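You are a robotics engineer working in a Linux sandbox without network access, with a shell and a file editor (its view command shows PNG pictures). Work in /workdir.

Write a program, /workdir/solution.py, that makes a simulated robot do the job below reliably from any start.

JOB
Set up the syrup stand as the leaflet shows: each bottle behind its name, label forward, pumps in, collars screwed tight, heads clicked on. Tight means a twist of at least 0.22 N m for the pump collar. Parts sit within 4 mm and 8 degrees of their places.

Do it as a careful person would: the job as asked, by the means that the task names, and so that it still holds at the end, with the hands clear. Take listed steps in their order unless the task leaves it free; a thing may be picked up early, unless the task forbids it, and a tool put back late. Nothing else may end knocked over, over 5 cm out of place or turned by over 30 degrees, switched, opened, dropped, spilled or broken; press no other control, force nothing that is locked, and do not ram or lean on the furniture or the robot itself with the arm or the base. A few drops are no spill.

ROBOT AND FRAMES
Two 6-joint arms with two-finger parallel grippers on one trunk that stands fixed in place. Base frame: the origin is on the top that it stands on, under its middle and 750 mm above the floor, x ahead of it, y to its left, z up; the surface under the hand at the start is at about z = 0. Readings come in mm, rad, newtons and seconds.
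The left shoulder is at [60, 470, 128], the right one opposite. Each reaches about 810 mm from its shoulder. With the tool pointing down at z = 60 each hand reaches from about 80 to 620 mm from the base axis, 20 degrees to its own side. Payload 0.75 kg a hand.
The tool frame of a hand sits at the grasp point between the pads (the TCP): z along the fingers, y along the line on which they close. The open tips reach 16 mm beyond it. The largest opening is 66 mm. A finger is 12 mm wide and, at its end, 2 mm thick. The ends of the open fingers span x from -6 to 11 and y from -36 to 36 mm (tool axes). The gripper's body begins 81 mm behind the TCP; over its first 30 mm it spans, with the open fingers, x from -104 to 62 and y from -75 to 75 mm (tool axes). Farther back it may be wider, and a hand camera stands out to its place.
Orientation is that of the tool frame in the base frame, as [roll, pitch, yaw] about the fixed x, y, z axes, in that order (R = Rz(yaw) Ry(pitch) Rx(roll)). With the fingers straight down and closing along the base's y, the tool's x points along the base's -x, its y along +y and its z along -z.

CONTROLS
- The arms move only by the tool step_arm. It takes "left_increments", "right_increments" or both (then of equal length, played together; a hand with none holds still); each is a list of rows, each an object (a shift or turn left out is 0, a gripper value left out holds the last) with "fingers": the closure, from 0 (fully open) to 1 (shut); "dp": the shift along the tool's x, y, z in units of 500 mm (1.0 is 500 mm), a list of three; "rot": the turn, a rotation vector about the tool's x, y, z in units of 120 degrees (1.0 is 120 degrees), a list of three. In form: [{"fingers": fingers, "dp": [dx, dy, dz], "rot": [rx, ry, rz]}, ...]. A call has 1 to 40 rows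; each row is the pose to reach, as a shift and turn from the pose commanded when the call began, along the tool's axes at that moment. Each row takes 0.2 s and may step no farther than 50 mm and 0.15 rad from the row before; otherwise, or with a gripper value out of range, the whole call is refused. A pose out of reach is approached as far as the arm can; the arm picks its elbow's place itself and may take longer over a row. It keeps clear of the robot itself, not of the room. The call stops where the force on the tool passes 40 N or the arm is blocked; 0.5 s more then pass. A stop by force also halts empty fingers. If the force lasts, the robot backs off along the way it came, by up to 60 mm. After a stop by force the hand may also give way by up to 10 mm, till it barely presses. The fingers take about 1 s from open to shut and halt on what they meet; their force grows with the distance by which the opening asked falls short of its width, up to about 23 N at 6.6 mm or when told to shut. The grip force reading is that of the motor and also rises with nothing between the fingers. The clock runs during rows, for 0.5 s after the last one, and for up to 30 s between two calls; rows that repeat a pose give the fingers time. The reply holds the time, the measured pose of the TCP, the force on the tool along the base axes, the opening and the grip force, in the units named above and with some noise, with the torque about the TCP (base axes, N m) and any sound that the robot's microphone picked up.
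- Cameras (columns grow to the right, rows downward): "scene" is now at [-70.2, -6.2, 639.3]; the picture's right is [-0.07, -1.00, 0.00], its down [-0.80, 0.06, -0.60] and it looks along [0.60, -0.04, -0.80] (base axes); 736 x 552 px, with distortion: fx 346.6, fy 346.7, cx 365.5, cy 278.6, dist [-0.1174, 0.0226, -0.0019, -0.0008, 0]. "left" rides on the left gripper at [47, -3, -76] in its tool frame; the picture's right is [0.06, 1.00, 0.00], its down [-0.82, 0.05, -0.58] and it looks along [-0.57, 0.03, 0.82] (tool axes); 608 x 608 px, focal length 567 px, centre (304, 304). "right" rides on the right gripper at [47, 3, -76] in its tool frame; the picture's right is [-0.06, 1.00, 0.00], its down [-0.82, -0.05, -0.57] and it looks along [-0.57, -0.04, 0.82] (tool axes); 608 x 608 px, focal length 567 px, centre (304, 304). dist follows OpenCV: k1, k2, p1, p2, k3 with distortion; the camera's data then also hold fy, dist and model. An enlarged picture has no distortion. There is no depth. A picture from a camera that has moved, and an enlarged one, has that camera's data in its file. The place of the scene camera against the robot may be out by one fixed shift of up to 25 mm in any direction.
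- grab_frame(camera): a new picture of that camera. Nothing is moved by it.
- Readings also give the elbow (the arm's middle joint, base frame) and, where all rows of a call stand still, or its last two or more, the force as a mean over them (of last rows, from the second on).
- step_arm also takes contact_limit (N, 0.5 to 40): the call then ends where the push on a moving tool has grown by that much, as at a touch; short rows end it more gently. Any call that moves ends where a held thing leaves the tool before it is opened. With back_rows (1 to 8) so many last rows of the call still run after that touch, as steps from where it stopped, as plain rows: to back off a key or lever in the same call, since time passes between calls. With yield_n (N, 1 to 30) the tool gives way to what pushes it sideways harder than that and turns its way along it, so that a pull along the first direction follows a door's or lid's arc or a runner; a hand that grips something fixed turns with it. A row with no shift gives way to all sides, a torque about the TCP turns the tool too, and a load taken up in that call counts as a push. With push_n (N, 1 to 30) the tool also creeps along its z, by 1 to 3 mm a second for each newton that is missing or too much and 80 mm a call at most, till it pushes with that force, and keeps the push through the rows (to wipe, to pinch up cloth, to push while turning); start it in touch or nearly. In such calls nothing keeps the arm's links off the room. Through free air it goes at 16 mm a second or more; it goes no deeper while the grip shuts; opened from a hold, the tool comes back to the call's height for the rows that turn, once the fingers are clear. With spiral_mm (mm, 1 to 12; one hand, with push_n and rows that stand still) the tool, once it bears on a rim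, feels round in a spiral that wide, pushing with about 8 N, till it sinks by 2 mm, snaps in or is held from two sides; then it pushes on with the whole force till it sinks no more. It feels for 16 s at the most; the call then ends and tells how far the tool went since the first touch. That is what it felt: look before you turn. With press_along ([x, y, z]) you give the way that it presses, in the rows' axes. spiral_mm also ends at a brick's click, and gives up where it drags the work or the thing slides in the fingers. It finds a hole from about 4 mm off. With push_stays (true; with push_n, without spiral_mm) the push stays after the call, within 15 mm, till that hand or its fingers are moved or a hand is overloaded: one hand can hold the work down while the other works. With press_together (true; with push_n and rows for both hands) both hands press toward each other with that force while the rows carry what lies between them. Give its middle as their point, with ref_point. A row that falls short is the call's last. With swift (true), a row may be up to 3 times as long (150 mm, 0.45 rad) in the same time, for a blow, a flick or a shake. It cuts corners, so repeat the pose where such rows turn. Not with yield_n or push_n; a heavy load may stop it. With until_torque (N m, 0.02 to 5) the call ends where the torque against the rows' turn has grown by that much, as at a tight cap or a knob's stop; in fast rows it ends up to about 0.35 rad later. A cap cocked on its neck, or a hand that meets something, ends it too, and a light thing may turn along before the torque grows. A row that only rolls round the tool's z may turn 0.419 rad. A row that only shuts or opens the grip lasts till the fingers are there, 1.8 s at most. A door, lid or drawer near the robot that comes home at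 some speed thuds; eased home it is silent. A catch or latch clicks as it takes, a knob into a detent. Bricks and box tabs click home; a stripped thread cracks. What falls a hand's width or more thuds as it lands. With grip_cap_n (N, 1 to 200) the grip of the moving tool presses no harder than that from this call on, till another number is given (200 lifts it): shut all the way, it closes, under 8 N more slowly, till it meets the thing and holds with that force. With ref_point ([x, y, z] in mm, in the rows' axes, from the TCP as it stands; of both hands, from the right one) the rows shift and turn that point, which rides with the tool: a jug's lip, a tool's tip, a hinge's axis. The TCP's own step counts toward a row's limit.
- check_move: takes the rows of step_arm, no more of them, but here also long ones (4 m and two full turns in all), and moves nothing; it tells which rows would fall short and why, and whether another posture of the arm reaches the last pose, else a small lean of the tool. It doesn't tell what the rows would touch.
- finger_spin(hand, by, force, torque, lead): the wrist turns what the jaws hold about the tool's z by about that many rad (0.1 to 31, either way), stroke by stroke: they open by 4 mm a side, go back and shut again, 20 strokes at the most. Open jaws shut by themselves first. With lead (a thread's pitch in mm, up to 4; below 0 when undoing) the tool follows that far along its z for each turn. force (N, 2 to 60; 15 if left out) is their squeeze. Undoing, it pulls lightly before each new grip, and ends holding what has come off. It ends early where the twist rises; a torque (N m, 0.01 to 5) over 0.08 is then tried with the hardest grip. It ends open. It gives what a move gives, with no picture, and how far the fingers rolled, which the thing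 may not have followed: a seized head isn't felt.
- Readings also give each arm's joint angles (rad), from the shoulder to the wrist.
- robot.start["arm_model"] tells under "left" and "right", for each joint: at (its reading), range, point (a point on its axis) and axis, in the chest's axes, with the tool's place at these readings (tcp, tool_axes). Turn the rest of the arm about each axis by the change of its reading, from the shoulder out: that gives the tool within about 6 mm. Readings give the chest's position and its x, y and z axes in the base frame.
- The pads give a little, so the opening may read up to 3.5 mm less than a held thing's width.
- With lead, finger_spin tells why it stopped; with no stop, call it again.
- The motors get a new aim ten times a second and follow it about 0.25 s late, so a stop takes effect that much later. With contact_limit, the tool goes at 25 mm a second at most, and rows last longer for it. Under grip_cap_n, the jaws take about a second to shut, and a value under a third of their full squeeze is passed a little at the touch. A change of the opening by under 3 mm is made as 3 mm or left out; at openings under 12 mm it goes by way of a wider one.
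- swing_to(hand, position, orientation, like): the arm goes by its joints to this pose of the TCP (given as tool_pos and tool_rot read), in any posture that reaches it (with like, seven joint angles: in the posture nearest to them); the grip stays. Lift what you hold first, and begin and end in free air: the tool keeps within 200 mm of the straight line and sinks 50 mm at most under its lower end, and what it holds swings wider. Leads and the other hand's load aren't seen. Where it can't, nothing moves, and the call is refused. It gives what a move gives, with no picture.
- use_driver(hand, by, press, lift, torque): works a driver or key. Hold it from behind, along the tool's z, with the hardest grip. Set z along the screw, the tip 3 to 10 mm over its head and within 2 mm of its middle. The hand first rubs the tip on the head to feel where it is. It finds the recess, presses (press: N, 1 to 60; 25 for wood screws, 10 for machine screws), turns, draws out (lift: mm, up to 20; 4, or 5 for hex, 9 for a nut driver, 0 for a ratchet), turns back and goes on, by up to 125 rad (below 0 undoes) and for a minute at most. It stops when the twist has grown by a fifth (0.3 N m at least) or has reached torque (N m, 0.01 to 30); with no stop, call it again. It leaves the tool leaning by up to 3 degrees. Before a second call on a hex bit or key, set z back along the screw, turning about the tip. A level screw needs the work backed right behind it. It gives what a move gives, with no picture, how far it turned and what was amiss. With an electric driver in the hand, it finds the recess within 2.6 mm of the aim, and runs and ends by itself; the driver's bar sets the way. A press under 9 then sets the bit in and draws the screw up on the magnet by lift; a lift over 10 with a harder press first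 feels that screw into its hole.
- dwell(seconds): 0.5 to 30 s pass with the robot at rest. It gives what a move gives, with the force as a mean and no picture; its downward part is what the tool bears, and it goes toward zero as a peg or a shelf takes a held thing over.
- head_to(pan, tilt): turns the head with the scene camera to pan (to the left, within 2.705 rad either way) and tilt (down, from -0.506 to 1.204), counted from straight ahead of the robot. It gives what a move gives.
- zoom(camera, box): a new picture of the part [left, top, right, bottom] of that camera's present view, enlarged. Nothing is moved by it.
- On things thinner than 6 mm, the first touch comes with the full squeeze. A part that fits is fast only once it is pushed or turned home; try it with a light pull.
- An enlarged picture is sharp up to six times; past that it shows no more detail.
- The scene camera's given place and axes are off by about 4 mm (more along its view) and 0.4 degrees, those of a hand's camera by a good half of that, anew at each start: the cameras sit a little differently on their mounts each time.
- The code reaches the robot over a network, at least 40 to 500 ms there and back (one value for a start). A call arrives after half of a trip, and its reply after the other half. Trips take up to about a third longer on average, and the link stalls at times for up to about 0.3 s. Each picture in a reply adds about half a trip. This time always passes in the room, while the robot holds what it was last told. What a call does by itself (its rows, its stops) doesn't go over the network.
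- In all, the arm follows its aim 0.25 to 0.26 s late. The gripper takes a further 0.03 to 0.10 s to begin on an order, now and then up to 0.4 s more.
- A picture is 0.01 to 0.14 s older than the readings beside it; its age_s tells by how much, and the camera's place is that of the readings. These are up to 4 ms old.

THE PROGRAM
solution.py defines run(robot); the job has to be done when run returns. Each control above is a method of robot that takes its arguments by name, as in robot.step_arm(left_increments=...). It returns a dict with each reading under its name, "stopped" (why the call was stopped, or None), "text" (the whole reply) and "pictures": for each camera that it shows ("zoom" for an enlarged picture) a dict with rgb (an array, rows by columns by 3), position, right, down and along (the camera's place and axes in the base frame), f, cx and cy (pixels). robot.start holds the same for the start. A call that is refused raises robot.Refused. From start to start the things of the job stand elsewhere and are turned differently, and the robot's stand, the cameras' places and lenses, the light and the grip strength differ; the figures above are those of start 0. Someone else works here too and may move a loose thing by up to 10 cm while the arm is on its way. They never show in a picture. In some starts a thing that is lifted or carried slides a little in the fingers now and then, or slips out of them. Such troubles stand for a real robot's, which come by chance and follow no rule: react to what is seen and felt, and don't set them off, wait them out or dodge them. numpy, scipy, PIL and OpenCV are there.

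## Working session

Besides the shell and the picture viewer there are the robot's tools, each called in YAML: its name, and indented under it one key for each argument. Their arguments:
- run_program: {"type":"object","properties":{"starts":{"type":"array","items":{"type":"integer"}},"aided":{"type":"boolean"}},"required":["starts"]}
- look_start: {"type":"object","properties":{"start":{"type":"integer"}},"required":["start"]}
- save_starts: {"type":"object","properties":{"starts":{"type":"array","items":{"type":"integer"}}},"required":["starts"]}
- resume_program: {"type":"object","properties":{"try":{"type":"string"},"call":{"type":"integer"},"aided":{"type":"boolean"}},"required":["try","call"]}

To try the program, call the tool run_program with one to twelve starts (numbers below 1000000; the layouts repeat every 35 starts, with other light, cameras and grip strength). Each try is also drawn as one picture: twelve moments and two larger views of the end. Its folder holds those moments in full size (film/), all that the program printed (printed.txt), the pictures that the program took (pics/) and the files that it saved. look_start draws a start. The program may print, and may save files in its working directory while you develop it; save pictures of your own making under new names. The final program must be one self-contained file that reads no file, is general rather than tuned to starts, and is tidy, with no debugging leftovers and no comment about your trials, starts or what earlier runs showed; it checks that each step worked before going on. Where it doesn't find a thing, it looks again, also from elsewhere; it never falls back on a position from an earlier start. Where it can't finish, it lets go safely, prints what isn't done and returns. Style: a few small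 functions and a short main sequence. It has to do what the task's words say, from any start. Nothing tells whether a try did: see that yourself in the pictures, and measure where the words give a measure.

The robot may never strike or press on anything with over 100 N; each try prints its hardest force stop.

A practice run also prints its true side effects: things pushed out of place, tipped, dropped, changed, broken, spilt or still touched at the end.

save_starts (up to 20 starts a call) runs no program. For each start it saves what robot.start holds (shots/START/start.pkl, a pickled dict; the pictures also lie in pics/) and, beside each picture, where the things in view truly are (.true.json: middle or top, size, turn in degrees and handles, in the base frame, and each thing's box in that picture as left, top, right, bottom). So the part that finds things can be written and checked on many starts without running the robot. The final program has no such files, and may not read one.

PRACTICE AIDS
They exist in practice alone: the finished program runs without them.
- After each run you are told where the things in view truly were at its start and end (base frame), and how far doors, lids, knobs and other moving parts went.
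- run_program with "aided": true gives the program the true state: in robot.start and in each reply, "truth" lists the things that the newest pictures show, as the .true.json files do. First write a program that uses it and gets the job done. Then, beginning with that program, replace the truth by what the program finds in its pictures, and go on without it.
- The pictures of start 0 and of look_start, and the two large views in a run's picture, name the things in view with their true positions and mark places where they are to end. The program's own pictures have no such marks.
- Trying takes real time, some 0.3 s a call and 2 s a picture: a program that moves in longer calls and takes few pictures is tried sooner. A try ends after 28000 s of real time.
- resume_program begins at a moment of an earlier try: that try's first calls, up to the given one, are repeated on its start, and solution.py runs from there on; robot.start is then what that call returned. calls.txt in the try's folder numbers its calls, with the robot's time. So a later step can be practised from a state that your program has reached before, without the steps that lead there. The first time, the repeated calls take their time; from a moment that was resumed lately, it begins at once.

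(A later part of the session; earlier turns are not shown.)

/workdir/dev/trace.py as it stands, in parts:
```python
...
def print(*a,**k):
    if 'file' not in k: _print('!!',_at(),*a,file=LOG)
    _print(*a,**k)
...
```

View /workdir/tmp/sheet424.png

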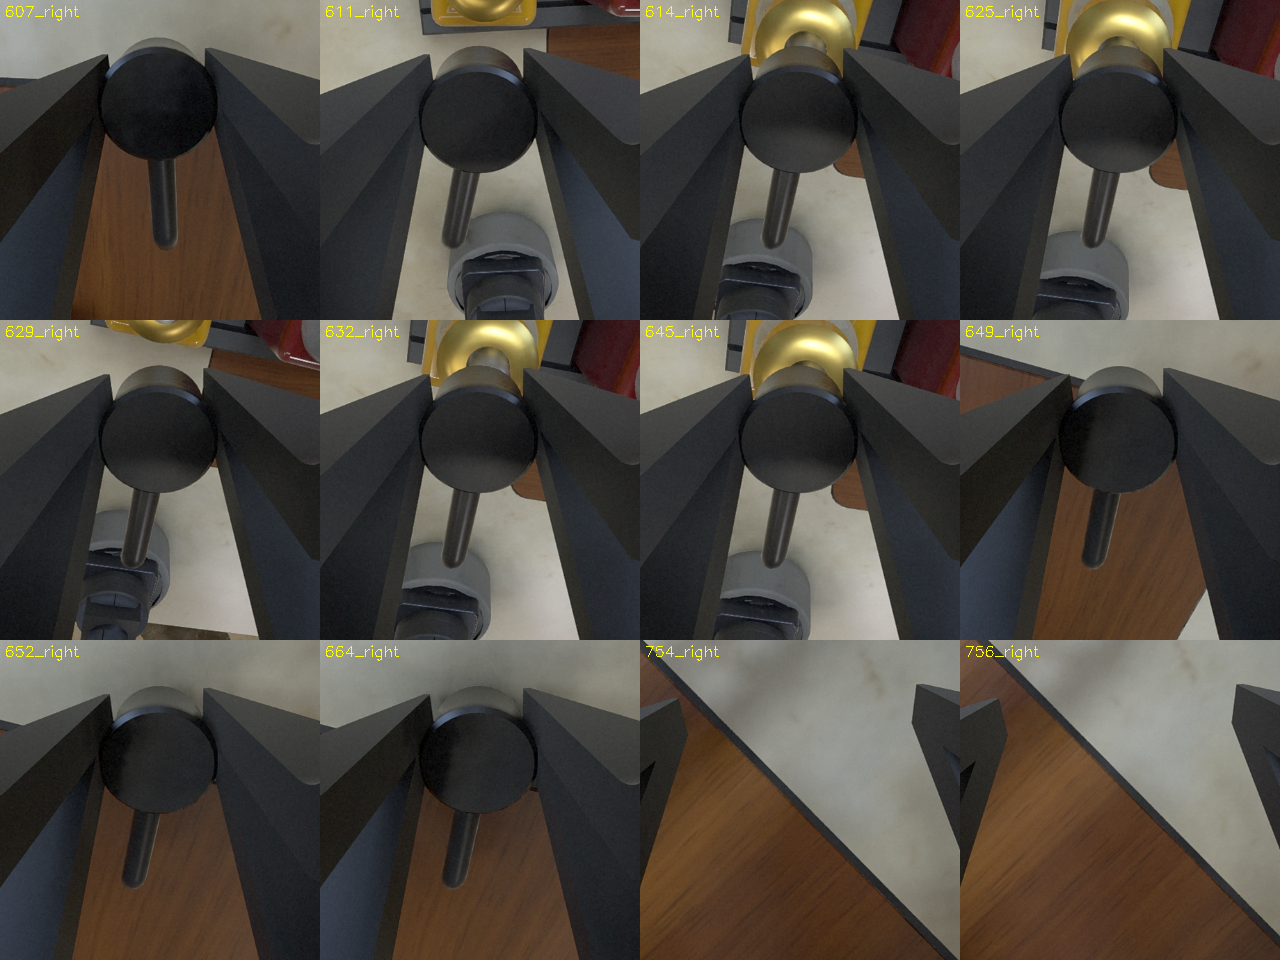

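run_program:
  starts: [435,436,437,438,439,440,441,442,443,444,446,480]
  aided: false

```text
start 435: the program ran to its end; ended at 1665 s after 853 calls; force stops 0; side effects: none; picture: runs/062_start435/film.png
truly, at the start (base frame, mm): vanilla syrup middle [190.0, 266.0, 66.0], turned -110.0 degrees; dip pump middle [383.0, -205.0, 82.0], turned -90.0 degrees; cherry syrup middle [395.0, 112.0, 66.0], turned 86.0 degrees; dip pump middle [383.0, -260.0, 82.0], turned -90.0 degrees; mint syrup middle [146.0, 154.0, 66.0], turned -75.0 degrees; dip pump middle [383.0, -315.0, 82.0], turned -90.0 degrees; pump collar middle [125.0, -183.0, 10.0], turned -74.0 degrees; pump head middle [199.0, -319.0, 10.0], turned -11.0 degrees; pump collar middle [268.0, -214.0, 10.0], turned -89.0 degrees; pump head middle [340.0, -198.0, 10.0], turned 2.0 degrees; pump collar middle [344.0, -117.0, 10.0], turned -102.0 degrees; pump head middle [299.0, -309.0, 10.0], turned -7.0 degrees; syrup stand middle [263.0, -30.0, 17.0], turned -90.0 degrees; syrup leaflet middle [537.0, -23.0, 133.0], turned -90.0 degrees
truly, at the end (base frame, mm): vanilla syrup middle [262.0, 56.0, 76.0], turned -90.0 degrees; dip pump middle [263.0, -115.0, 100.0], turned -89.0 degrees; cherry syrup middle [263.0, -30.0, 76.0], turned -92.0 degrees; dip pump middle [263.0, -30.0, 100.0], turned 67.0 degrees; mint syrup middle [263.0, -114.0, 76.0], turned -90.0 degrees; dip pump middle [262.0, 55.0, 100.0], turned -40.0 degrees; pump collar middle [262.0, 56.0, 140.0], turned -3.0 degrees; pump head middle [246.0, 55.0, 176.0], turned -90.0 degrees; pump collar middle [263.0, -114.0, 140.0], turned -98.0 degrees; pump head middle [246.0, -115.0, 176.0], turned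 -90.0 degrees; pump collar middle [263.0, -30.0, 140.0], turned -113.0 degrees; pump head middle [247.0, -30.0, 176.0], turned -90.0 degrees; crank middle [391.0, 451.0, 19.0], turned -93.0 degrees; domed thumb nut middle [333.0, 520.0, 10.0], turned -90.0 degrees; thumb nut middle [263.0, 520.0, 9.0], turned -90.0 degrees; grounds drawer middle [248.0, 409.0, 21.0], turned -86.0 degrees
Trying again: a head is not where it should be.

start 436: the program ran to its end; ended at 1283 s after 753 calls; force stops 0; side effects: none; picture: runs/062_start436/film.png
truly, at the start (base frame, mm): vanilla syrup middle [255.0, 253.0, 66.0], turned -101.0 degrees; dip pump middle [383.0, -205.0, 82.0], turned -90.0 degrees; cherry syrup middle [411.0, 127.0, 66.0], turned 71.0 degrees; dip pump middle [383.0, -260.0, 82.0], turned -90.0 degrees; mint syrup middle [100.0, 114.0, 66.0], turned -81.0 degrees; dip pump middle [383.0, -315.0, 82.0], turned -90.0 degrees; pump collar middle [109.0, -228.0, 10.0], turned -121.0 degrees; pump head middle [245.0, -209.0, 10.0], turned 4.0 degrees; pump collar middle [183.0, -201.0, 10.0], turned -127.0 degrees; pump head middle [183.0, -336.0, 10.0], turned -15.0 degrees; pump collar middle [353.0, -106.0, 10.0], turned -106.0 degrees; pump head middle [276.0, -355.0, 10.0], turned -33.0 degrees; thumb nut middle [263.0, 520.0, 9.0], turned -90.0 degrees; grounds drawer middle [248.0, 409.0, 21.0], turned -86.0 degrees; domed thumb nut middle [333.0, 520.0, 10.0], turned -90.0 degrees; crank middle [391.0, 451.0, 19.0], turned -93.0 degrees
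truly, at the end (base frame, mm): vanilla syrup middle [262.0, 54.0, 76.0], turned -90.0 degrees; dip pump middle [262.0, -116.0, 100.0], turned -89.0 degrees; cherry syrup middle [264.0, -30.0, 76.0], turned -91.0 degrees; dip pump middle [263.0, -30.0, 100.0], turned 40.0 degrees; mint syrup middle [262.0, -116.0, 76.0], turned -90.0 degrees; dip pump middle [262.0, 54.0, 100.0], turned -50.0 degrees; pump collar middle [264.0, -30.0, 140.0], turned 112.0 degrees; pump head middle [246.0, 54.0, 176.0], turned -90.0 degrees; pump collar middle [262.0, 54.0, 140.0], turned -66.0 degrees; pump head middle [247.0, -30.0, 176.0], turned -90.0 degrees; pump collar middle [262.0, -116.0, 140.0], turned -152.0 degrees; pump head middle [246.0, -115.0, 176.0], turned -91.0 degrees; domed thumb nut middle [333.0, 520.0, 10.0], turned -90.0 degrees; thumb nut middle [263.0, 520.0, 9.0], turned -90.0 degrees; crank middle [391.0, 451.0, 19.0], turned -93.0 degrees; grounds drawer middle [248.0, 409.0, 21.0], turned -86.0 degrees
Trying again: a head did not point forward.

start 437: the program ran to its end; ended at 1169 s after 730 calls; force stops 0; side effects: none; picture: runs/062_start437/film.png
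truly, at the start (base frame, mm): vanilla syrup middle [294.0, 149.0, 66.0], turned -84.0 degrees; dip pump middle [383.0, -255.0, 82.0], turned -90.0 degrees; cherry syrup middle [396.0, -6.0, 66.0], turned -122.0 degrees; dip pump middle [383.0, -310.0, 82.0], turned -90.0 degrees; mint syrup middle [169.0, 123.0, 66.0], turned -166.0 degrees; dip pump middle [383.0, -365.0, 82.0], turned -90.0 degrees; pump collar middle [164.0, -156.0, 10.0], turned -53.0 degrees; pump head middle [212.0, -265.0, 10.0], turned -22.0 degrees; pump collar middle [141.0, -284.0, 10.0], turned -104.0 degrees; pump head middle [178.0, -375.0, 10.0], turned -20.0 degrees; pump collar middle [290.0, -287.0, 10.0], turned -80.0 degrees; pump head middle [311.0, -374.0, 10.0], turned 7.0 degrees; crank middle [391.0, 401.0, 19.0], turned -93.0 degrees; domed thumb nut middle [333.0, 470.0, 10.0], turned -90.0 degrees; mill case middle [313.0, 610.0, 53.0], turned -90.0 degrees; mill leaflet middle [567.0, 610.0, 133.0], turned -90.0 degrees
truly, at the end (base frame, mm): vanilla syrup middle [263.0, 5.0, 76.0], turned -92.0 degrees; dip pump middle [263.0, -80.0, 100.0], turned 35.0 degrees; cherry syrup middle [263.0, -80.0, 76.0], turned -92.0 degrees; dip pump middle [264.0, -164.0, 100.0], turned -72.0 degrees; mint syrup middle [264.0, -165.0, 76.0], turned -91.0 degrees; dip pump middle [263.0, 5.0, 100.0], turned 66.0 degrees; pump collar middle [263.0, 5.0, 140.0], turned 24.0 degrees; pump head middle [246.0, 5.0, 176.0], turned -91.0 degrees; pump collar middle [263.0, -80.0, 140.0], turned -118.0 degrees; pump head middle [246.0, -80.0, 176.0], turned -90.0 degrees; pump collar middle [264.0, -165.0, 140.0], turned -93.0 degrees; pump head middle [247.0, -164.0, 176.0], turned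 -90.0 degrees; domed thumb nut middle [333.0, 470.0, 10.0], turned -90.0 degrees; mill case middle [313.0, 610.0, 53.0], turned -90.0 degrees; thumb nut middle [263.0, 470.0, 9.0], turned -90.0 degrees; crank middle [391.0, 401.0, 19.0], turned -93.0 degrees

start 438: the program ran to its end; ended at 1262 s after 762 calls; force stops 0; side effects: none; picture: runs/062_start438/film.png
truly, at the start (base frame, mm): vanilla syrup middle [290.0, 155.0, 66.0], turned -98.0 degrees; dip pump middle [383.0, -205.0, 82.0], turned -90.0 degrees; cherry syrup middle [388.0, 113.0, 66.0], turned -69.0 degrees; dip pump middle [383.0, -260.0, 82.0], turned -90.0 degrees; mint syrup middle [85.0, 141.0, 66.0], turned -122.0 degrees; dip pump middle [383.0, -315.0, 82.0], turned -90.0 degrees; pump collar middle [120.0, -106.0, 10.0], turned -63.0 degrees; pump head middle [133.0, -238.0, 10.0], turned -6.0 degrees; pump collar middle [380.0, -124.0, 10.0], turned -59.0 degrees; pump head middle [202.0, -209.0, 10.0], turned -5.0 degrees; pump collar middle [275.0, -238.0, 10.0], turned -62.0 degrees; pump head middle [331.0, -245.0, 10.0], turned -6.0 degrees; syrup stand middle [263.0, -30.0, 17.0], turned -90.0 degrees; syrup leaflet middle [547.0, -60.0, 133.0], turned -87.0 degrees
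truly, at the end (base frame, mm): vanilla syrup middle [263.0, 54.0, 76.0], turned -90.0 degrees; dip pump middle [263.0, -115.0, 100.0], turned -91.0 degrees; cherry syrup middle [263.0, -30.0, 76.0], turned -92.0 degrees; dip pump middle [263.0, -30.0, 100.0], turned -14.0 degrees; mint syrup middle [263.0, -115.0, 76.0], turned -92.0 degrees; dip pump middle [263.0, 54.0, 100.0], turned -70.0 degrees; pump collar middle [263.0, 54.0, 140.0], turned -67.0 degrees; pump head middle [246.0, 54.0, 176.0], turned -90.0 degrees; pump collar middle [263.0, -115.0, 140.0], turned -52.0 degrees; pump head middle [246.0, -29.0, 176.0], turned -90.0 degrees; pump collar middle [263.0, -30.0, 140.0], turned -71.0 degrees; pump head middle [247.0, -115.0, 176.0], turned -90.0 degrees; domed thumb nut middle [333.0, 520.0, 10.0], turned -90.0 degrees; thumb nut middle [263.0, 520.0, 9.0], turned -90.0 degrees; crank middle [391.0, 451.0, 19.0], turned -93.0 degrees; grounds drawer middle [248.0, 409.0, 21.0], turned -86.0 degrees

start 439: the program ran to its end; ended at 1530 s after 700 calls; force stops 0; side effects: none; picture: runs/062_start439/film.png
truly, at the start (base frame, mm): vanilla syrup middle [380.0, 189.0, 66.0], turned -21.0 degrees; dip pump middle [383.0, -255.0, 82.0], turned -90.0 degrees; cherry syrup middle [387.0, 69.0, 66.0], turned -66.0 degrees; dip pump middle [383.0, -310.0, 82.0], turned -90.0 degrees; mint syrup middle [133.0, 30.0, 66.0], turned -125.0 degrees; dip pump middle [383.0, -365.0, 82.0], turned -90.0 degrees; pump collar middle [97.0, -231.0, 10.0], turned -54.0 degrees; pump head middle [183.0, -350.0, 10.0], turned 5.0 degrees; pump collar middle [171.0, -198.0, 10.0], turned -97.0 degrees; pump head middle [129.0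, -325.0, 10.0], turned 2.0 degrees; pump collar middle [352.0, -175.0, 10.0], turned -61.0 degrees; pump head middle [283.0, -359.0, 10.0], turned 81.0 degrees; crank middle [391.0, 401.0, 19.0], turned -93.0 degrees; domed thumb nut middle [333.0, 470.0, 10.0], turned -90.0 degrees; mill case middle [313.0, 610.0, 53.0], turned -90.0 degrees; mill leaflet middle [567.0, 610.0, 133.0], turned -90.0 degrees
truly, at the end (base frame, mm): vanilla syrup middle [263.0, 6.0, 76.0], turned -89.0 degrees; dip pump middle [264.0, -166.0, 100.0], turned -89.0 degrees; cherry syrup middle [263.0, -80.0, 76.0], turned -92.0 degrees; dip pump middle [264.0, -80.0, 100.0], turned 58.0 degrees; mint syrup middle [264.0, -166.0, 76.0], turned -90.0 degrees; pump collar middle [263.0, 6.0, 140.0], turned -151.0 degrees; pump head middle [247.0, -80.0, 176.0], turned -89.0 degrees; pump collar middle [263.0, -80.0, 140.0], turned -135.0 degrees; pump head middle [248.0, -166.0, 176.0], turned -90.0 degrees; pump collar middle [264.0, -166.0, 140.0], turned -11.0 degrees; pump head middle [247.0, 6.0, 176.0], turned -89.0 degrees; mill case middle [313.0, 610.0, 53.0], turned -90.0 degrees; domed thumb nut middle [333.0, 470.0, 10.0], turned -90.0 degrees; thumb nut middle [263.0, 470.0, 9.0], turned -90.0 degrees; crank middle [391.0, 401.0, 19.0], turned -93.0 degrees; thumb nut middle [198.0, 470.0, 9.0], turned -90.0 degrees
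Trying again: a head did not point forward.

start 440: the program ran to its end; ended at 1241 s after 757 calls; force stops 0; side effects: none; picture: runs/062_start440/film.png
truly, at the start (base frame, mm): vanilla syrup middle [258.0, 182.0, 66.0], turned -80.0 degrees; dip pump middle [383.0, -255.0, 82.0], turned -90.0 degrees; cherry syrup middle [382.0, -6.0, 66.0], turned -126.0 degrees; dip pump middle [383.0, -310.0, 82.0], turned -90.0 degrees; mint syrup middle [152.0, 57.0, 66.0], turned -117.0 degrees; dip pump middle [383.0, -365.0, 82.0], turned -90.0 degrees; pump collar middle [113.0, -188.0, 10.0], turned 55.0 degrees; pump head middle [122.0, -342.0, 10.0], turned 16.0 degrees; pump collar middle [357.0, -180.0, 10.0], turned -88.0 degrees; pump head middle [242.0, -378.0, 10.0], turned 28.0 degrees; pump collar middle [418.0, -146.0, 10.0], turned 67.0 degrees; pump head middle [240.0, -292.0, 10.0], turned -27.0 degrees; mill case middle [313.0, 610.0, 53.0], turned -90.0 degrees; thumb nut middle [263.0, 470.0, 9.0], turned -90.0 degrees; domed thumb nut middle [333.0, 470.0, 10.0], turned -90.0 degrees; thumb nut middle [198.0, 470.0, 9.0], turned -90.0 degrees
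truly, at the end (base frame, mm): vanilla syrup middle [262.0, 4.0, 76.0], turned -90.0 degrees; dip pump middle [263.0, -165.0, 100.0], turned -93.0 degrees; cherry syrup middle [263.0, -80.0, 76.0], turned -92.0 degrees; dip pump middle [263.0, -80.0, 100.0], turned -14.0 degrees; mint syrup middle [263.0, -165.0, 76.0], turned -92.0 degrees; dip pump middle [262.0, 4.0, 100.0], turned 42.0 degrees; pump collar middle [262.0, 4.0, 140.0], turned -67.0 degrees; pump head middle [247.0, -166.0, 176.0], turned -89.0 degrees; pump collar middle [263.0, -165.0, 140.0], turned -89.0 degrees; pump head middle [247.0, -80.0, 176.0], turned -89.0 degrees; pump collar middle [263.0, -80.0, 140.0], turned 58.0 degrees; pump head middle [245.0, 4.0, 176.0], turned -90.0 degrees; mill case middle [313.0, 610.0, 53.0], turned -90.0 degrees; thumb nut middle [263.0, 470.0, 9.0], turned -90.0 degrees; domed thumb nut middle [333.0, 470.0, 10.0], turned -90.0 degrees; thumb nut middle [198.0, 470.0, 9.0], turned -90.0 degrees

start 441: the program ran to its end; ended at 1428 s after 757 calls; force stops 0; side effects: none; picture: runs/062_start441/film.png
truly, at the start (base frame, mm): vanilla syrup middle [289.0, 280.0, 66.0], turned -115.0 degrees; dip pump middle [383.0, -205.0, 82.0], turned -90.0 degrees; cherry syrup middle [421.0, 167.0, 66.0], turned -110.0 degrees; dip pump middle [383.0, -260.0, 82.0], turned -90.0 degrees; mint syrup middle [201.0, 186.0, 66.0], turned -103.0 degrees; dip pump middle [383.0, -315.0, 82.0], turned -90.0 degrees; pump collar middle [149.0, -237.0, 10.0], turned -67.0 degrees; pump head middle [89.0, -319.0, 10.0], turned -23.0 degrees; pump collar middle [120.0, -158.0, 10.0], turned -88.0 degrees; pump head middle [264.0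, -310.0, 10.0], turned -6.0 degrees; pump collar middle [223.0, -245.0, 10.0], turned 86.0 degrees; pump head middle [325.0, -278.0, 10.0], turned 29.0 degrees; thumb nut middle [263.0, 520.0, 9.0], turned -90.0 degrees; grounds drawer middle [248.0, 409.0, 21.0], turned -86.0 degrees; domed thumb nut middle [333.0, 520.0, 10.0], turned -90.0 degrees; crank middle [391.0, 451.0, 19.0], turned -93.0 degrees
truly, at the end (base frame, mm): vanilla syrup middle [263.0, 54.0, 76.0], turned -90.0 degrees; dip pump middle [263.0, -115.0, 100.0], turned -93.0 degrees; cherry syrup middle [263.0, -30.0, 76.0], turned -92.0 degrees; dip pump middle [263.0, -30.0, 100.0], turned 38.0 degrees; mint syrup middle [263.0, -115.0, 76.0], turned -92.0 degrees; dip pump middle [263.0, 55.0, 100.0], turned -46.0 degrees; pump collar middle [263.0, -115.0, 140.0], turned -80.0 degrees; pump head middle [247.0, -30.0, 176.0], turned -89.0 degrees; pump collar middle [263.0, 54.0, 140.0], turned -97.0 degrees; pump head middle [246.0, 55.0, 176.0], turned -91.0 degrees; pump collar middle [263.0, -30.0, 140.0], turned 134.0 degrees; pump head middle [246.0, -115.0, 176.0], turned -91.0 degrees; domed thumb nut middle [333.0, 520.0, 10.0], turned -90.0 degrees; thumb nut middle [263.0, 520.0, 9.0], turned -90.0 degrees; crank middle [391.0, 451.0, 19.0], turned -93.0 degrees; grounds drawer middle [248.0, 409.0, 21.0], turned -86.0 degrees

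start 442: the program ran to its end; ended at 1386 s after 786 calls; force stops 0; side effects: none; picture: runs/062_start442/film.png
truly, at the start (base frame, mm): vanilla syrup middle [343.0, 176.0, 66.0], turned -123.0 degrees; dip pump middle [383.0, -255.0, 82.0], turned -90.0 degrees; cherry syrup middle [391.0, 92.0, 66.0], turned -83.0 degrees; dip pump middle [383.0, -310.0, 82.0], turned -90.0 degrees; mint syrup middle [151.0, 129.0, 66.0], turned -73.0 degrees; dip pump middle [383.0, -365.0, 82.0], turned -90.0 degrees; pump collar middle [102.0, -218.0, 10.0], turned -121.0 degrees; pump head middle [180.0, -391.0, 10.0], turned -29.0 degrees; pump collar middle [251.0, -275.0, 10.0], turned -95.0 degrees; pump head middle [274.0, -356.0, 10.0], turned -3.0 degrees; pump collar middle [315.0, -289.0, 10.0], turned -84.0 degrees; pump head middle [338.0, -380.0, 10.0], turned -6.0 degrees; mill case middle [313.0, 610.0, 53.0], turned -90.0 degrees; thumb nut middle [263.0, 470.0, 9.0], turned -90.0 degrees; domed thumb nut middle [333.0, 470.0, 10.0], turned -90.0 degrees; thumb nut middle [198.0, 470.0, 9.0], turned -90.0 degrees
truly, at the end (base frame, mm): vanilla syrup middle [263.0, 5.0, 76.0], turned -92.0 degrees; dip pump middle [263.0, -165.0, 100.0], turned -95.0 degrees; cherry syrup middle [263.0, -79.0, 76.0], turned -91.0 degrees; dip pump middle [263.0, -79.0, 100.0], turned 56.0 degrees; mint syrup middle [263.0, -165.0, 76.0], turned -92.0 degrees; dip pump middle [262.0, 5.0, 100.0], turned 40.0 degrees; pump collar middle [263.0, -165.0, 140.0], turned -128.0 degrees; pump head middle [246.0, -79.0, 176.0], turned -90.0 degrees; pump collar middle [263.0, -79.0, 140.0], turned -122.0 degrees; pump head middle [246.0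, 5.0, 176.0], turned -89.0 degrees; pump collar middle [263.0, 5.0, 140.0], turned -67.0 degrees; pump head middle [246.0, -165.0, 176.0], turned -90.0 degrees; mill case middle [313.0, 610.0, 53.0], turned -90.0 degrees; domed thumb nut middle [333.0, 470.0, 10.0], turned -90.0 degrees; thumb nut middle [263.0, 470.0, 9.0], turned -90.0 degrees; crank middle [391.0, 401.0, 19.0], turned -93.0 degrees
Trying again: a collar is not where it should be.

start 443: the program ran to its end; ended at 1218 s after 754 calls; force stops 0; side effects: none; picture: runs/062_start443/film.png
truly, at the start (base frame, mm): vanilla syrup middle [155.0, 225.0, 66.0], turned 80.0 degrees; dip pump middle [383.0, -255.0, 82.0], turned -90.0 degrees; cherry syrup middle [424.0, 114.0, 66.0], turned -92.0 degrees; dip pump middle [383.0, -310.0, 82.0], turned -90.0 degrees; mint syrup middle [124.0, 11.0, 66.0], turned -120.0 degrees; dip pump middle [383.0, -365.0, 82.0], turned -90.0 degrees; pump collar middle [125.0, -237.0, 10.0], turned 155.0 degrees; pump head middle [151.0, -327.0, 10.0], turned -20.0 degrees; pump collar middle [233.0, -267.0, 10.0], turned -171.0 degrees; pump head middle [244.0, -357.0, 10.0], turned -22.0 degrees; pump collar middle [293.0, -268.0, 10.0], turned 140.0 degrees; pump head middle [331.0, -348.0, 10.0], turned -5.0 degrees; mill case middle [313.0, 610.0, 53.0], turned -90.0 degrees; thumb nut middle [263.0, 470.0, 9.0], turned -90.0 degrees; domed thumb nut middle [333.0, 470.0, 10.0], turned -90.0 degrees; thumb nut middle [198.0, 470.0, 9.0], turned -90.0 degrees
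truly, at the end (base frame, mm): vanilla syrup middle [263.0, 5.0, 76.0], turned -92.0 degrees; dip pump middle [263.0, -165.0, 100.0], turned -81.0 degrees; cherry syrup middle [263.0, -80.0, 76.0], turned -93.0 degrees; dip pump middle [263.0, 4.0, 100.0], turned 15.0 degrees; mint syrup middle [263.0, -165.0, 76.0], turned -92.0 degrees; dip pump middle [263.0, -80.0, 100.0], turned 58.0 degrees; pump collar middle [263.0, 5.0, 140.0], turned 77.0 degrees; pump head middle [246.0, -80.0, 176.0], turned -90.0 degrees; pump collar middle [263.0, -80.0, 140.0], turned 166.0 degrees; pump head middle [246.0, 5.0, 176.0], turned -90.0 degrees; pump collar middle [263.0, -165.0, 140.0], turned 105.0 degrees; pump head middle [246.0, -165.0, 176.0], turned -90.0 degrees; mill case middle [313.0, 610.0, 53.0], turned -90.0 degrees; domed thumb nut middle [333.0, 470.0, 10.0], turned -90.0 degrees; thumb nut middle [263.0, 470.0, 9.0], turned -90.0 degrees; crank middle [391.0, 401.0, 19.0], turned -93.0 degrees
Trying again: the fingers do not get round a collar.

start 444: the program ran to its end; ended at 1139 s after 721 calls; force stops 0; side effects: none; picture: runs/062_start444/film.png
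truly, at the start (base frame, mm): vanilla syrup middle [300.0, 187.0, 66.0], turned -76.0 degrees; dip pump middle [383.0, -255.0, 82.0], turned -90.0 degrees; cherry syrup middle [380.0, -18.0, 66.0], turned -121.0 degrees; dip pump middle [383.0, -310.0, 82.0], turned -90.0 degrees; mint syrup middle [116.0, -4.0, 66.0], turned -67.0 degrees; dip pump middle [383.0, -365.0, 82.0], turned -90.0 degrees; pump collar middle [146.0, -197.0, 10.0], turned -85.0 degrees; pump head middle [56.0, -261.0, 10.0], turned -27.0 degrees; pump collar middle [200.0, -259.0, 10.0], turned -121.0 degrees; pump head middle [135.0, -273.0, 10.0], turned 1.0 degrees; pump collar middle [308.0, -248.0, 10.0], turned -71.0 degrees; pump head middle [272.0, -408.0, 10.0], turned 40.0 degrees; mill case middle [313.0, 610.0, 53.0], turned -90.0 degrees; thumb nut middle [263.0, 470.0, 9.0], turned -90.0 degrees; domed thumb nut middle [333.0, 470.0, 10.0], turned -90.0 degrees; thumb nut middle [198.0, 470.0, 9.0], turned -90.0 degrees
truly, at the end (base frame, mm): vanilla syrup middle [263.0, 5.0, 76.0], turned -92.0 degrees; dip pump middle [263.0, -165.0, 100.0], turned -81.0 degrees; cherry syrup middle [263.0, -80.0, 76.0], turned -92.0 degrees; dip pump middle [263.0, -80.0, 100.0], turned 69.0 degrees; mint syrup middle [263.0, -165.0, 76.0], turned -92.0 degrees; dip pump middle [263.0, 5.0, 100.0], turned 68.0 degrees; pump collar middle [263.0, -80.0, 140.0], turned -97.0 degrees; pump head middle [246.0, -80.0, 176.0], turned -90.0 degrees; pump collar middle [263.0, 5.0, 140.0], turned 138.0 degrees; pump head middle [247.0, -165.0, 176.0], turned -91.0 degrees; pump collar middle [263.0, -165.0, 140.0], turned -69.0 degrees; pump head middle [246.0, 5.0, 176.0], turned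 -91.0 degrees; domed thumb nut middle [333.0, 470.0, 10.0], turned -90.0 degrees; mill case middle [313.0, 610.0, 53.0], turned -90.0 degrees; thumb nut middle [263.0, 470.0, 9.0], turned -90.0 degrees; crank middle [391.0, 401.0, 19.0], turned -93.0 degrees
Trying again: a head is not where it should be.

start 446: the program ran to its end; ended at 1223 s after 750 calls; force stops 0; side effects: none; picture: runs/062_start446/film.png
truly, at the start (base frame, mm): vanilla syrup middle [208.0, 188.0, 66.0], turned -172.0 degrees; dip pump middle [383.0, -255.0, 82.0], turned -90.0 degrees; cherry syrup middle [315.0, 155.0, 66.0], turned 130.0 degrees; dip pump middle [383.0, -310.0, 82.0], turned -90.0 degrees; mint syrup middle [119.0, 77.0, 66.0], turned -59.0 degrees; dip pump middle [383.0, -365.0, 82.0], turned -90.0 degrees; pump collar middle [152.0, -207.0, 10.0], turned -68.0 degrees; pump head middle [169.0, -292.0, 10.0], turned 3.0 degrees; pump collar middle [240.0, -291.0, 10.0], turned -70.0 degrees; pump head middle [242.0, -402.0, 10.0], turned -18.0 degrees; pump collar middle [327.0, -292.0, 10.0], turned -93.0 degrees; pump head middle [303.0, -369.0, 10.0], turned -21.0 degrees; mill case middle [313.0, 610.0, 53.0], turned -90.0 degrees; thumb nut middle [263.0, 470.0, 9.0], turned -90.0 degrees; domed thumb nut middle [333.0, 470.0, 10.0], turned -90.0 degrees; thumb nut middle [198.0, 470.0, 9.0], turned -90.0 degrees
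truly, at the end (base frame, mm): vanilla syrup middle [263.0, 4.0, 76.0], turned -90.0 degrees; dip pump middle [263.0, -165.0, 100.0], turned -90.0 degrees; cherry syrup middle [263.0, -80.0, 76.0], turned -92.0 degrees; dip pump middle [263.0, -80.0, 100.0], turned 107.0 degrees; mint syrup middle [263.0, -165.0, 76.0], turned -92.0 degrees; dip pump middle [263.0, 4.0, 100.0], turned 61.0 degrees; pump collar middle [263.0, -80.0, 140.0], turned -80.0 degrees; pump head middle [246.0, -80.0, 176.0], turned -90.0 degrees; pump collar middle [263.0, 4.0, 140.0], turned -90.0 degrees; pump head middle [247.0, -165.0, 176.0], turned -89.0 degrees; pump collar middle [263.0, -165.0, 140.0], turned -146.0 degrees; pump head middle [246.0, 4.0, 176.0], turned -90.0 degrees; mill case middle [313.0, 610.0, 53.0], turned -90.0 degrees; domed thumb nut middle [333.0, 470.0, 10.0], turned -90.0 degrees; thumb nut middle [263.0, 470.0, 9.0], turned -90.0 degrees; crank middle [391.0, 401.0, 19.0], turned -93.0 degrees
Trying again: a head is not where it should be.

start 480: the program ran to its end; ended at 1247 s after 767 calls; force stops 0; side effects: none; picture: runs/062_start480/film.png
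truly, at the start (base frame, mm): vanilla syrup middle [247.0, 154.0, 66.0], turned -94.0 degrees; dip pump middle [383.0, -305.0, 82.0], turned -90.0 degrees; cherry syrup middle [373.0, 107.0, 66.0], turned 34.0 degrees; dip pump middle [383.0, -360.0, 82.0], turned -90.0 degrees; mint syrup middle [282.0, 67.0, 66.0], turned -96.0 degrees; dip pump middle [383.0, -415.0, 82.0], turned -90.0 degrees; pump collar middle [163.0, -223.0, 10.0], turned -84.0 degrees; pump head middle [138.0, -353.0, 10.0], turned -101.0 degrees; pump collar middle [157.0, -286.0, 10.0], turned -113.0 degrees; pump head middle [194.0, -431.0, 10.0], turned -22.0 degrees; pump collar middle [271.0, -306.0, 10.0], turned -107.0 degrees; pump head middle [261.0, -368.0, 10.0], turned 88.0 degrees; mill case middle [313.0, 560.0, 53.0], turned -90.0 degrees; thumb nut middle [263.0, 420.0, 9.0], turned -90.0 degrees; domed thumb nut middle [333.0, 420.0, 10.0], turned -90.0 degrees; thumb nut middle [198.0, 420.0, 9.0], turned -90.0 degrees
truly, at the end (base frame, mm): vanilla syrup middle [263.0, -45.0, 76.0], turned -92.0 degrees; dip pump middle [263.0, -215.0, 100.0], turned -131.0 degrees; cherry syrup middle [264.0, -130.0, 76.0], turned -91.0 degrees; dip pump middle [264.0, -130.0, 100.0], turned -51.0 degrees; mint syrup middle [263.0, -215.0, 76.0], turned -92.0 degrees; dip pump middle [263.0, -45.0, 100.0], turned 66.0 degrees; pump collar middle [263.0, -45.0, 140.0], turned -96.0 degrees; pump head middle [246.0, -215.0, 177.0], turned -90.0 degrees; pump collar middle [264.0, -130.0, 140.0], turned -123.0 degrees; pump head middle [247.0, -130.0, 176.0], turned -91.0 degrees; pump collar middle [263.0, -215.0, 140.0], turned -109.0 degrees; pump head middle [246.0, -45.0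, 176.0], turned -89.0 degrees; mill case middle [313.0, 560.0, 53.0], turned -90.0 degrees; domed thumb nut middle [333.0, 420.0, 10.0], turned -90.0 degrees; thumb nut middle [263.0, 420.0, 9.0], turned -90.0 degrees; thumb nut middle [198.0, 420.0, 9.0], turned -90.0 degrees
```

```bash
cd /workdir && ls runs/062_start439/film && python3 - <<'E'
import cv2,numpy as np,glob,os
fs=sorted(glob.glob('runs/062_start439/pics/*.png'),key=lambda f:int(os.path.basename(f).split('_')[0]))
print(len(fs),[os.path.basename(f)[:-4] for f in fs if 'zoom' in f][-16:])
sel=[f for f in fs if 'zoom' in f][-12:]
ims=[]
for f in sel:
    im=cv2.imread(f); im=(255*(im/255.)**.7).astype(np.uint8); s=min(320/im.shape[1],220/im.shape[0])
    im=cv2.resize(im,None,fx=s,fy=s,interpolation=cv2.INTER_AREA); c=np.zeros((222,322,3),np.uint8); c[:im.shape[0],:im.shape[1]]=im
    cv2.putText(c,os.path.basename(f),(4,16),0,.5,(0,255,255),1); ims.append(c)
cv2.imwrite('tmp/sheet439.png',np.vstack([np.hstack(ims[i:i+4]) for i in (0,4,8)]))
E
```

```text
00_0s.png
01_61s.png
02_108s.png
03_171s.png
04_245s.png
05_346s.png
06_533s.png
07_731s.png
08_958s.png
09_1122s.png
10_1316s.png
11_1530s.png
186 ['207_zoom', '208_zoom', '209_zoom', '210_zoom', '224_zoom', '265_zoom', '308_zoom', '347_zoom', '378_zoom', '416_zoom', '594_zoom', '629_zoom', '661_zoom', '696_zoom', '697_zoom', '698_zoom']
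```

View /workdir/tmp/sheet439.png

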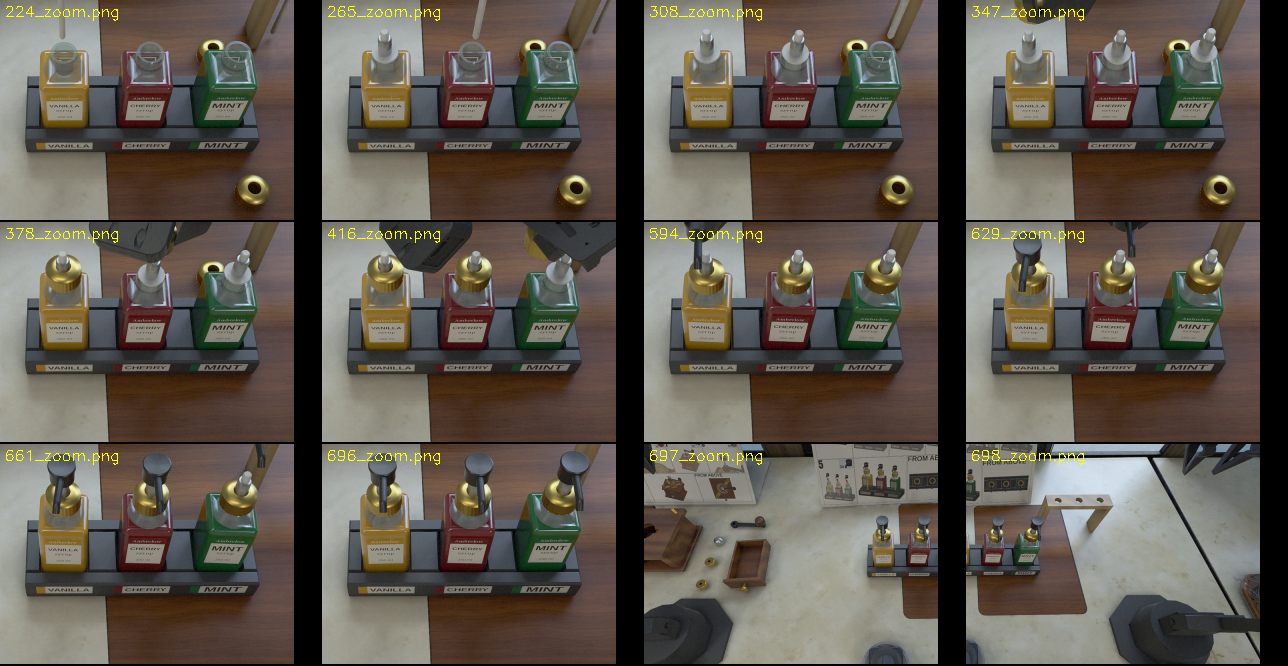

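```bash
cd /workdir && md5sum solution.py old/solution_final2.py runs/062_start443/solution.py && python3 - <<'E'
import cv2,numpy as np,glob,os
fs=sorted(glob.glob('runs/062_start443/pics/*.png'),key=lambda f:int(os.path.basename(f).split('_')[0]))
n=[int(os.path.basename(f).split('_')[0]) for f in fs]
k=[i for i in range(len(fs)-2) if all('zoom' in f for f in fs[i:i+3]) and n[i]>300][0]
sel=fs[k-2:k+1]+fs[k+2:k+5]; print([os.path.basename(f) for f in sel])
ims=[]
for f in sel:
    im=cv2.imread(f); im=(255*(im/255.)**.7).astype(np.uint8); s=min(330/im.shape[1],330/im.shape[0])
    im=cv2.resize(im,None,fx=s,fy=s,interpolation=cv2.INTER_AREA); c=np.zeros((332,332,3),np.uint8); c[:im.shape[0],:im.shape[1]]=im
    cv2.putText(c,os.path.basename(f),(4,16),0,.5,(0,255,255),1); ims.append(c)
cv2.imwrite('tmp/sheet443.png',np.vstack([np.hstack(ims[i:i+3]) for i in (0,3)]))
E
```

```text
77f708fe7a60a29bb26e0bbdd1094bd9  solution.py
77f708fe7a60a29bb26e0bbdd1094bd9  old/solution_final2.py
77f708fe7a60a29bb26e0bbdd1094bd9  runs/062_start443/solution.py
['452_right.png', '457_left.png', '468_zoom.png', '470_zoom.png', '473_right.png', '479_right.png']
```

View /workdir/tmp/sheet443.png

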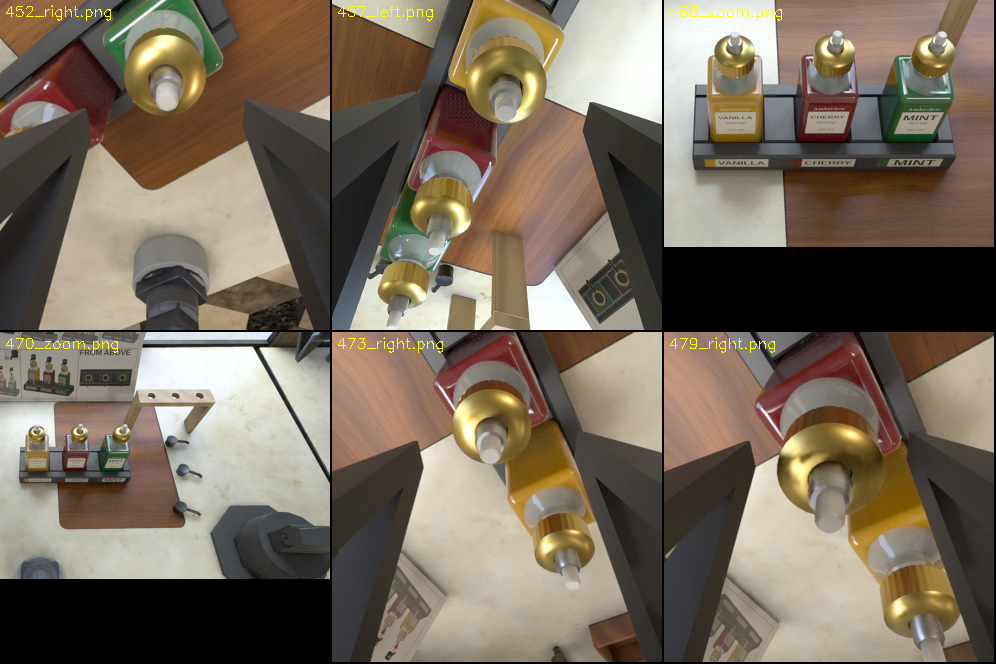

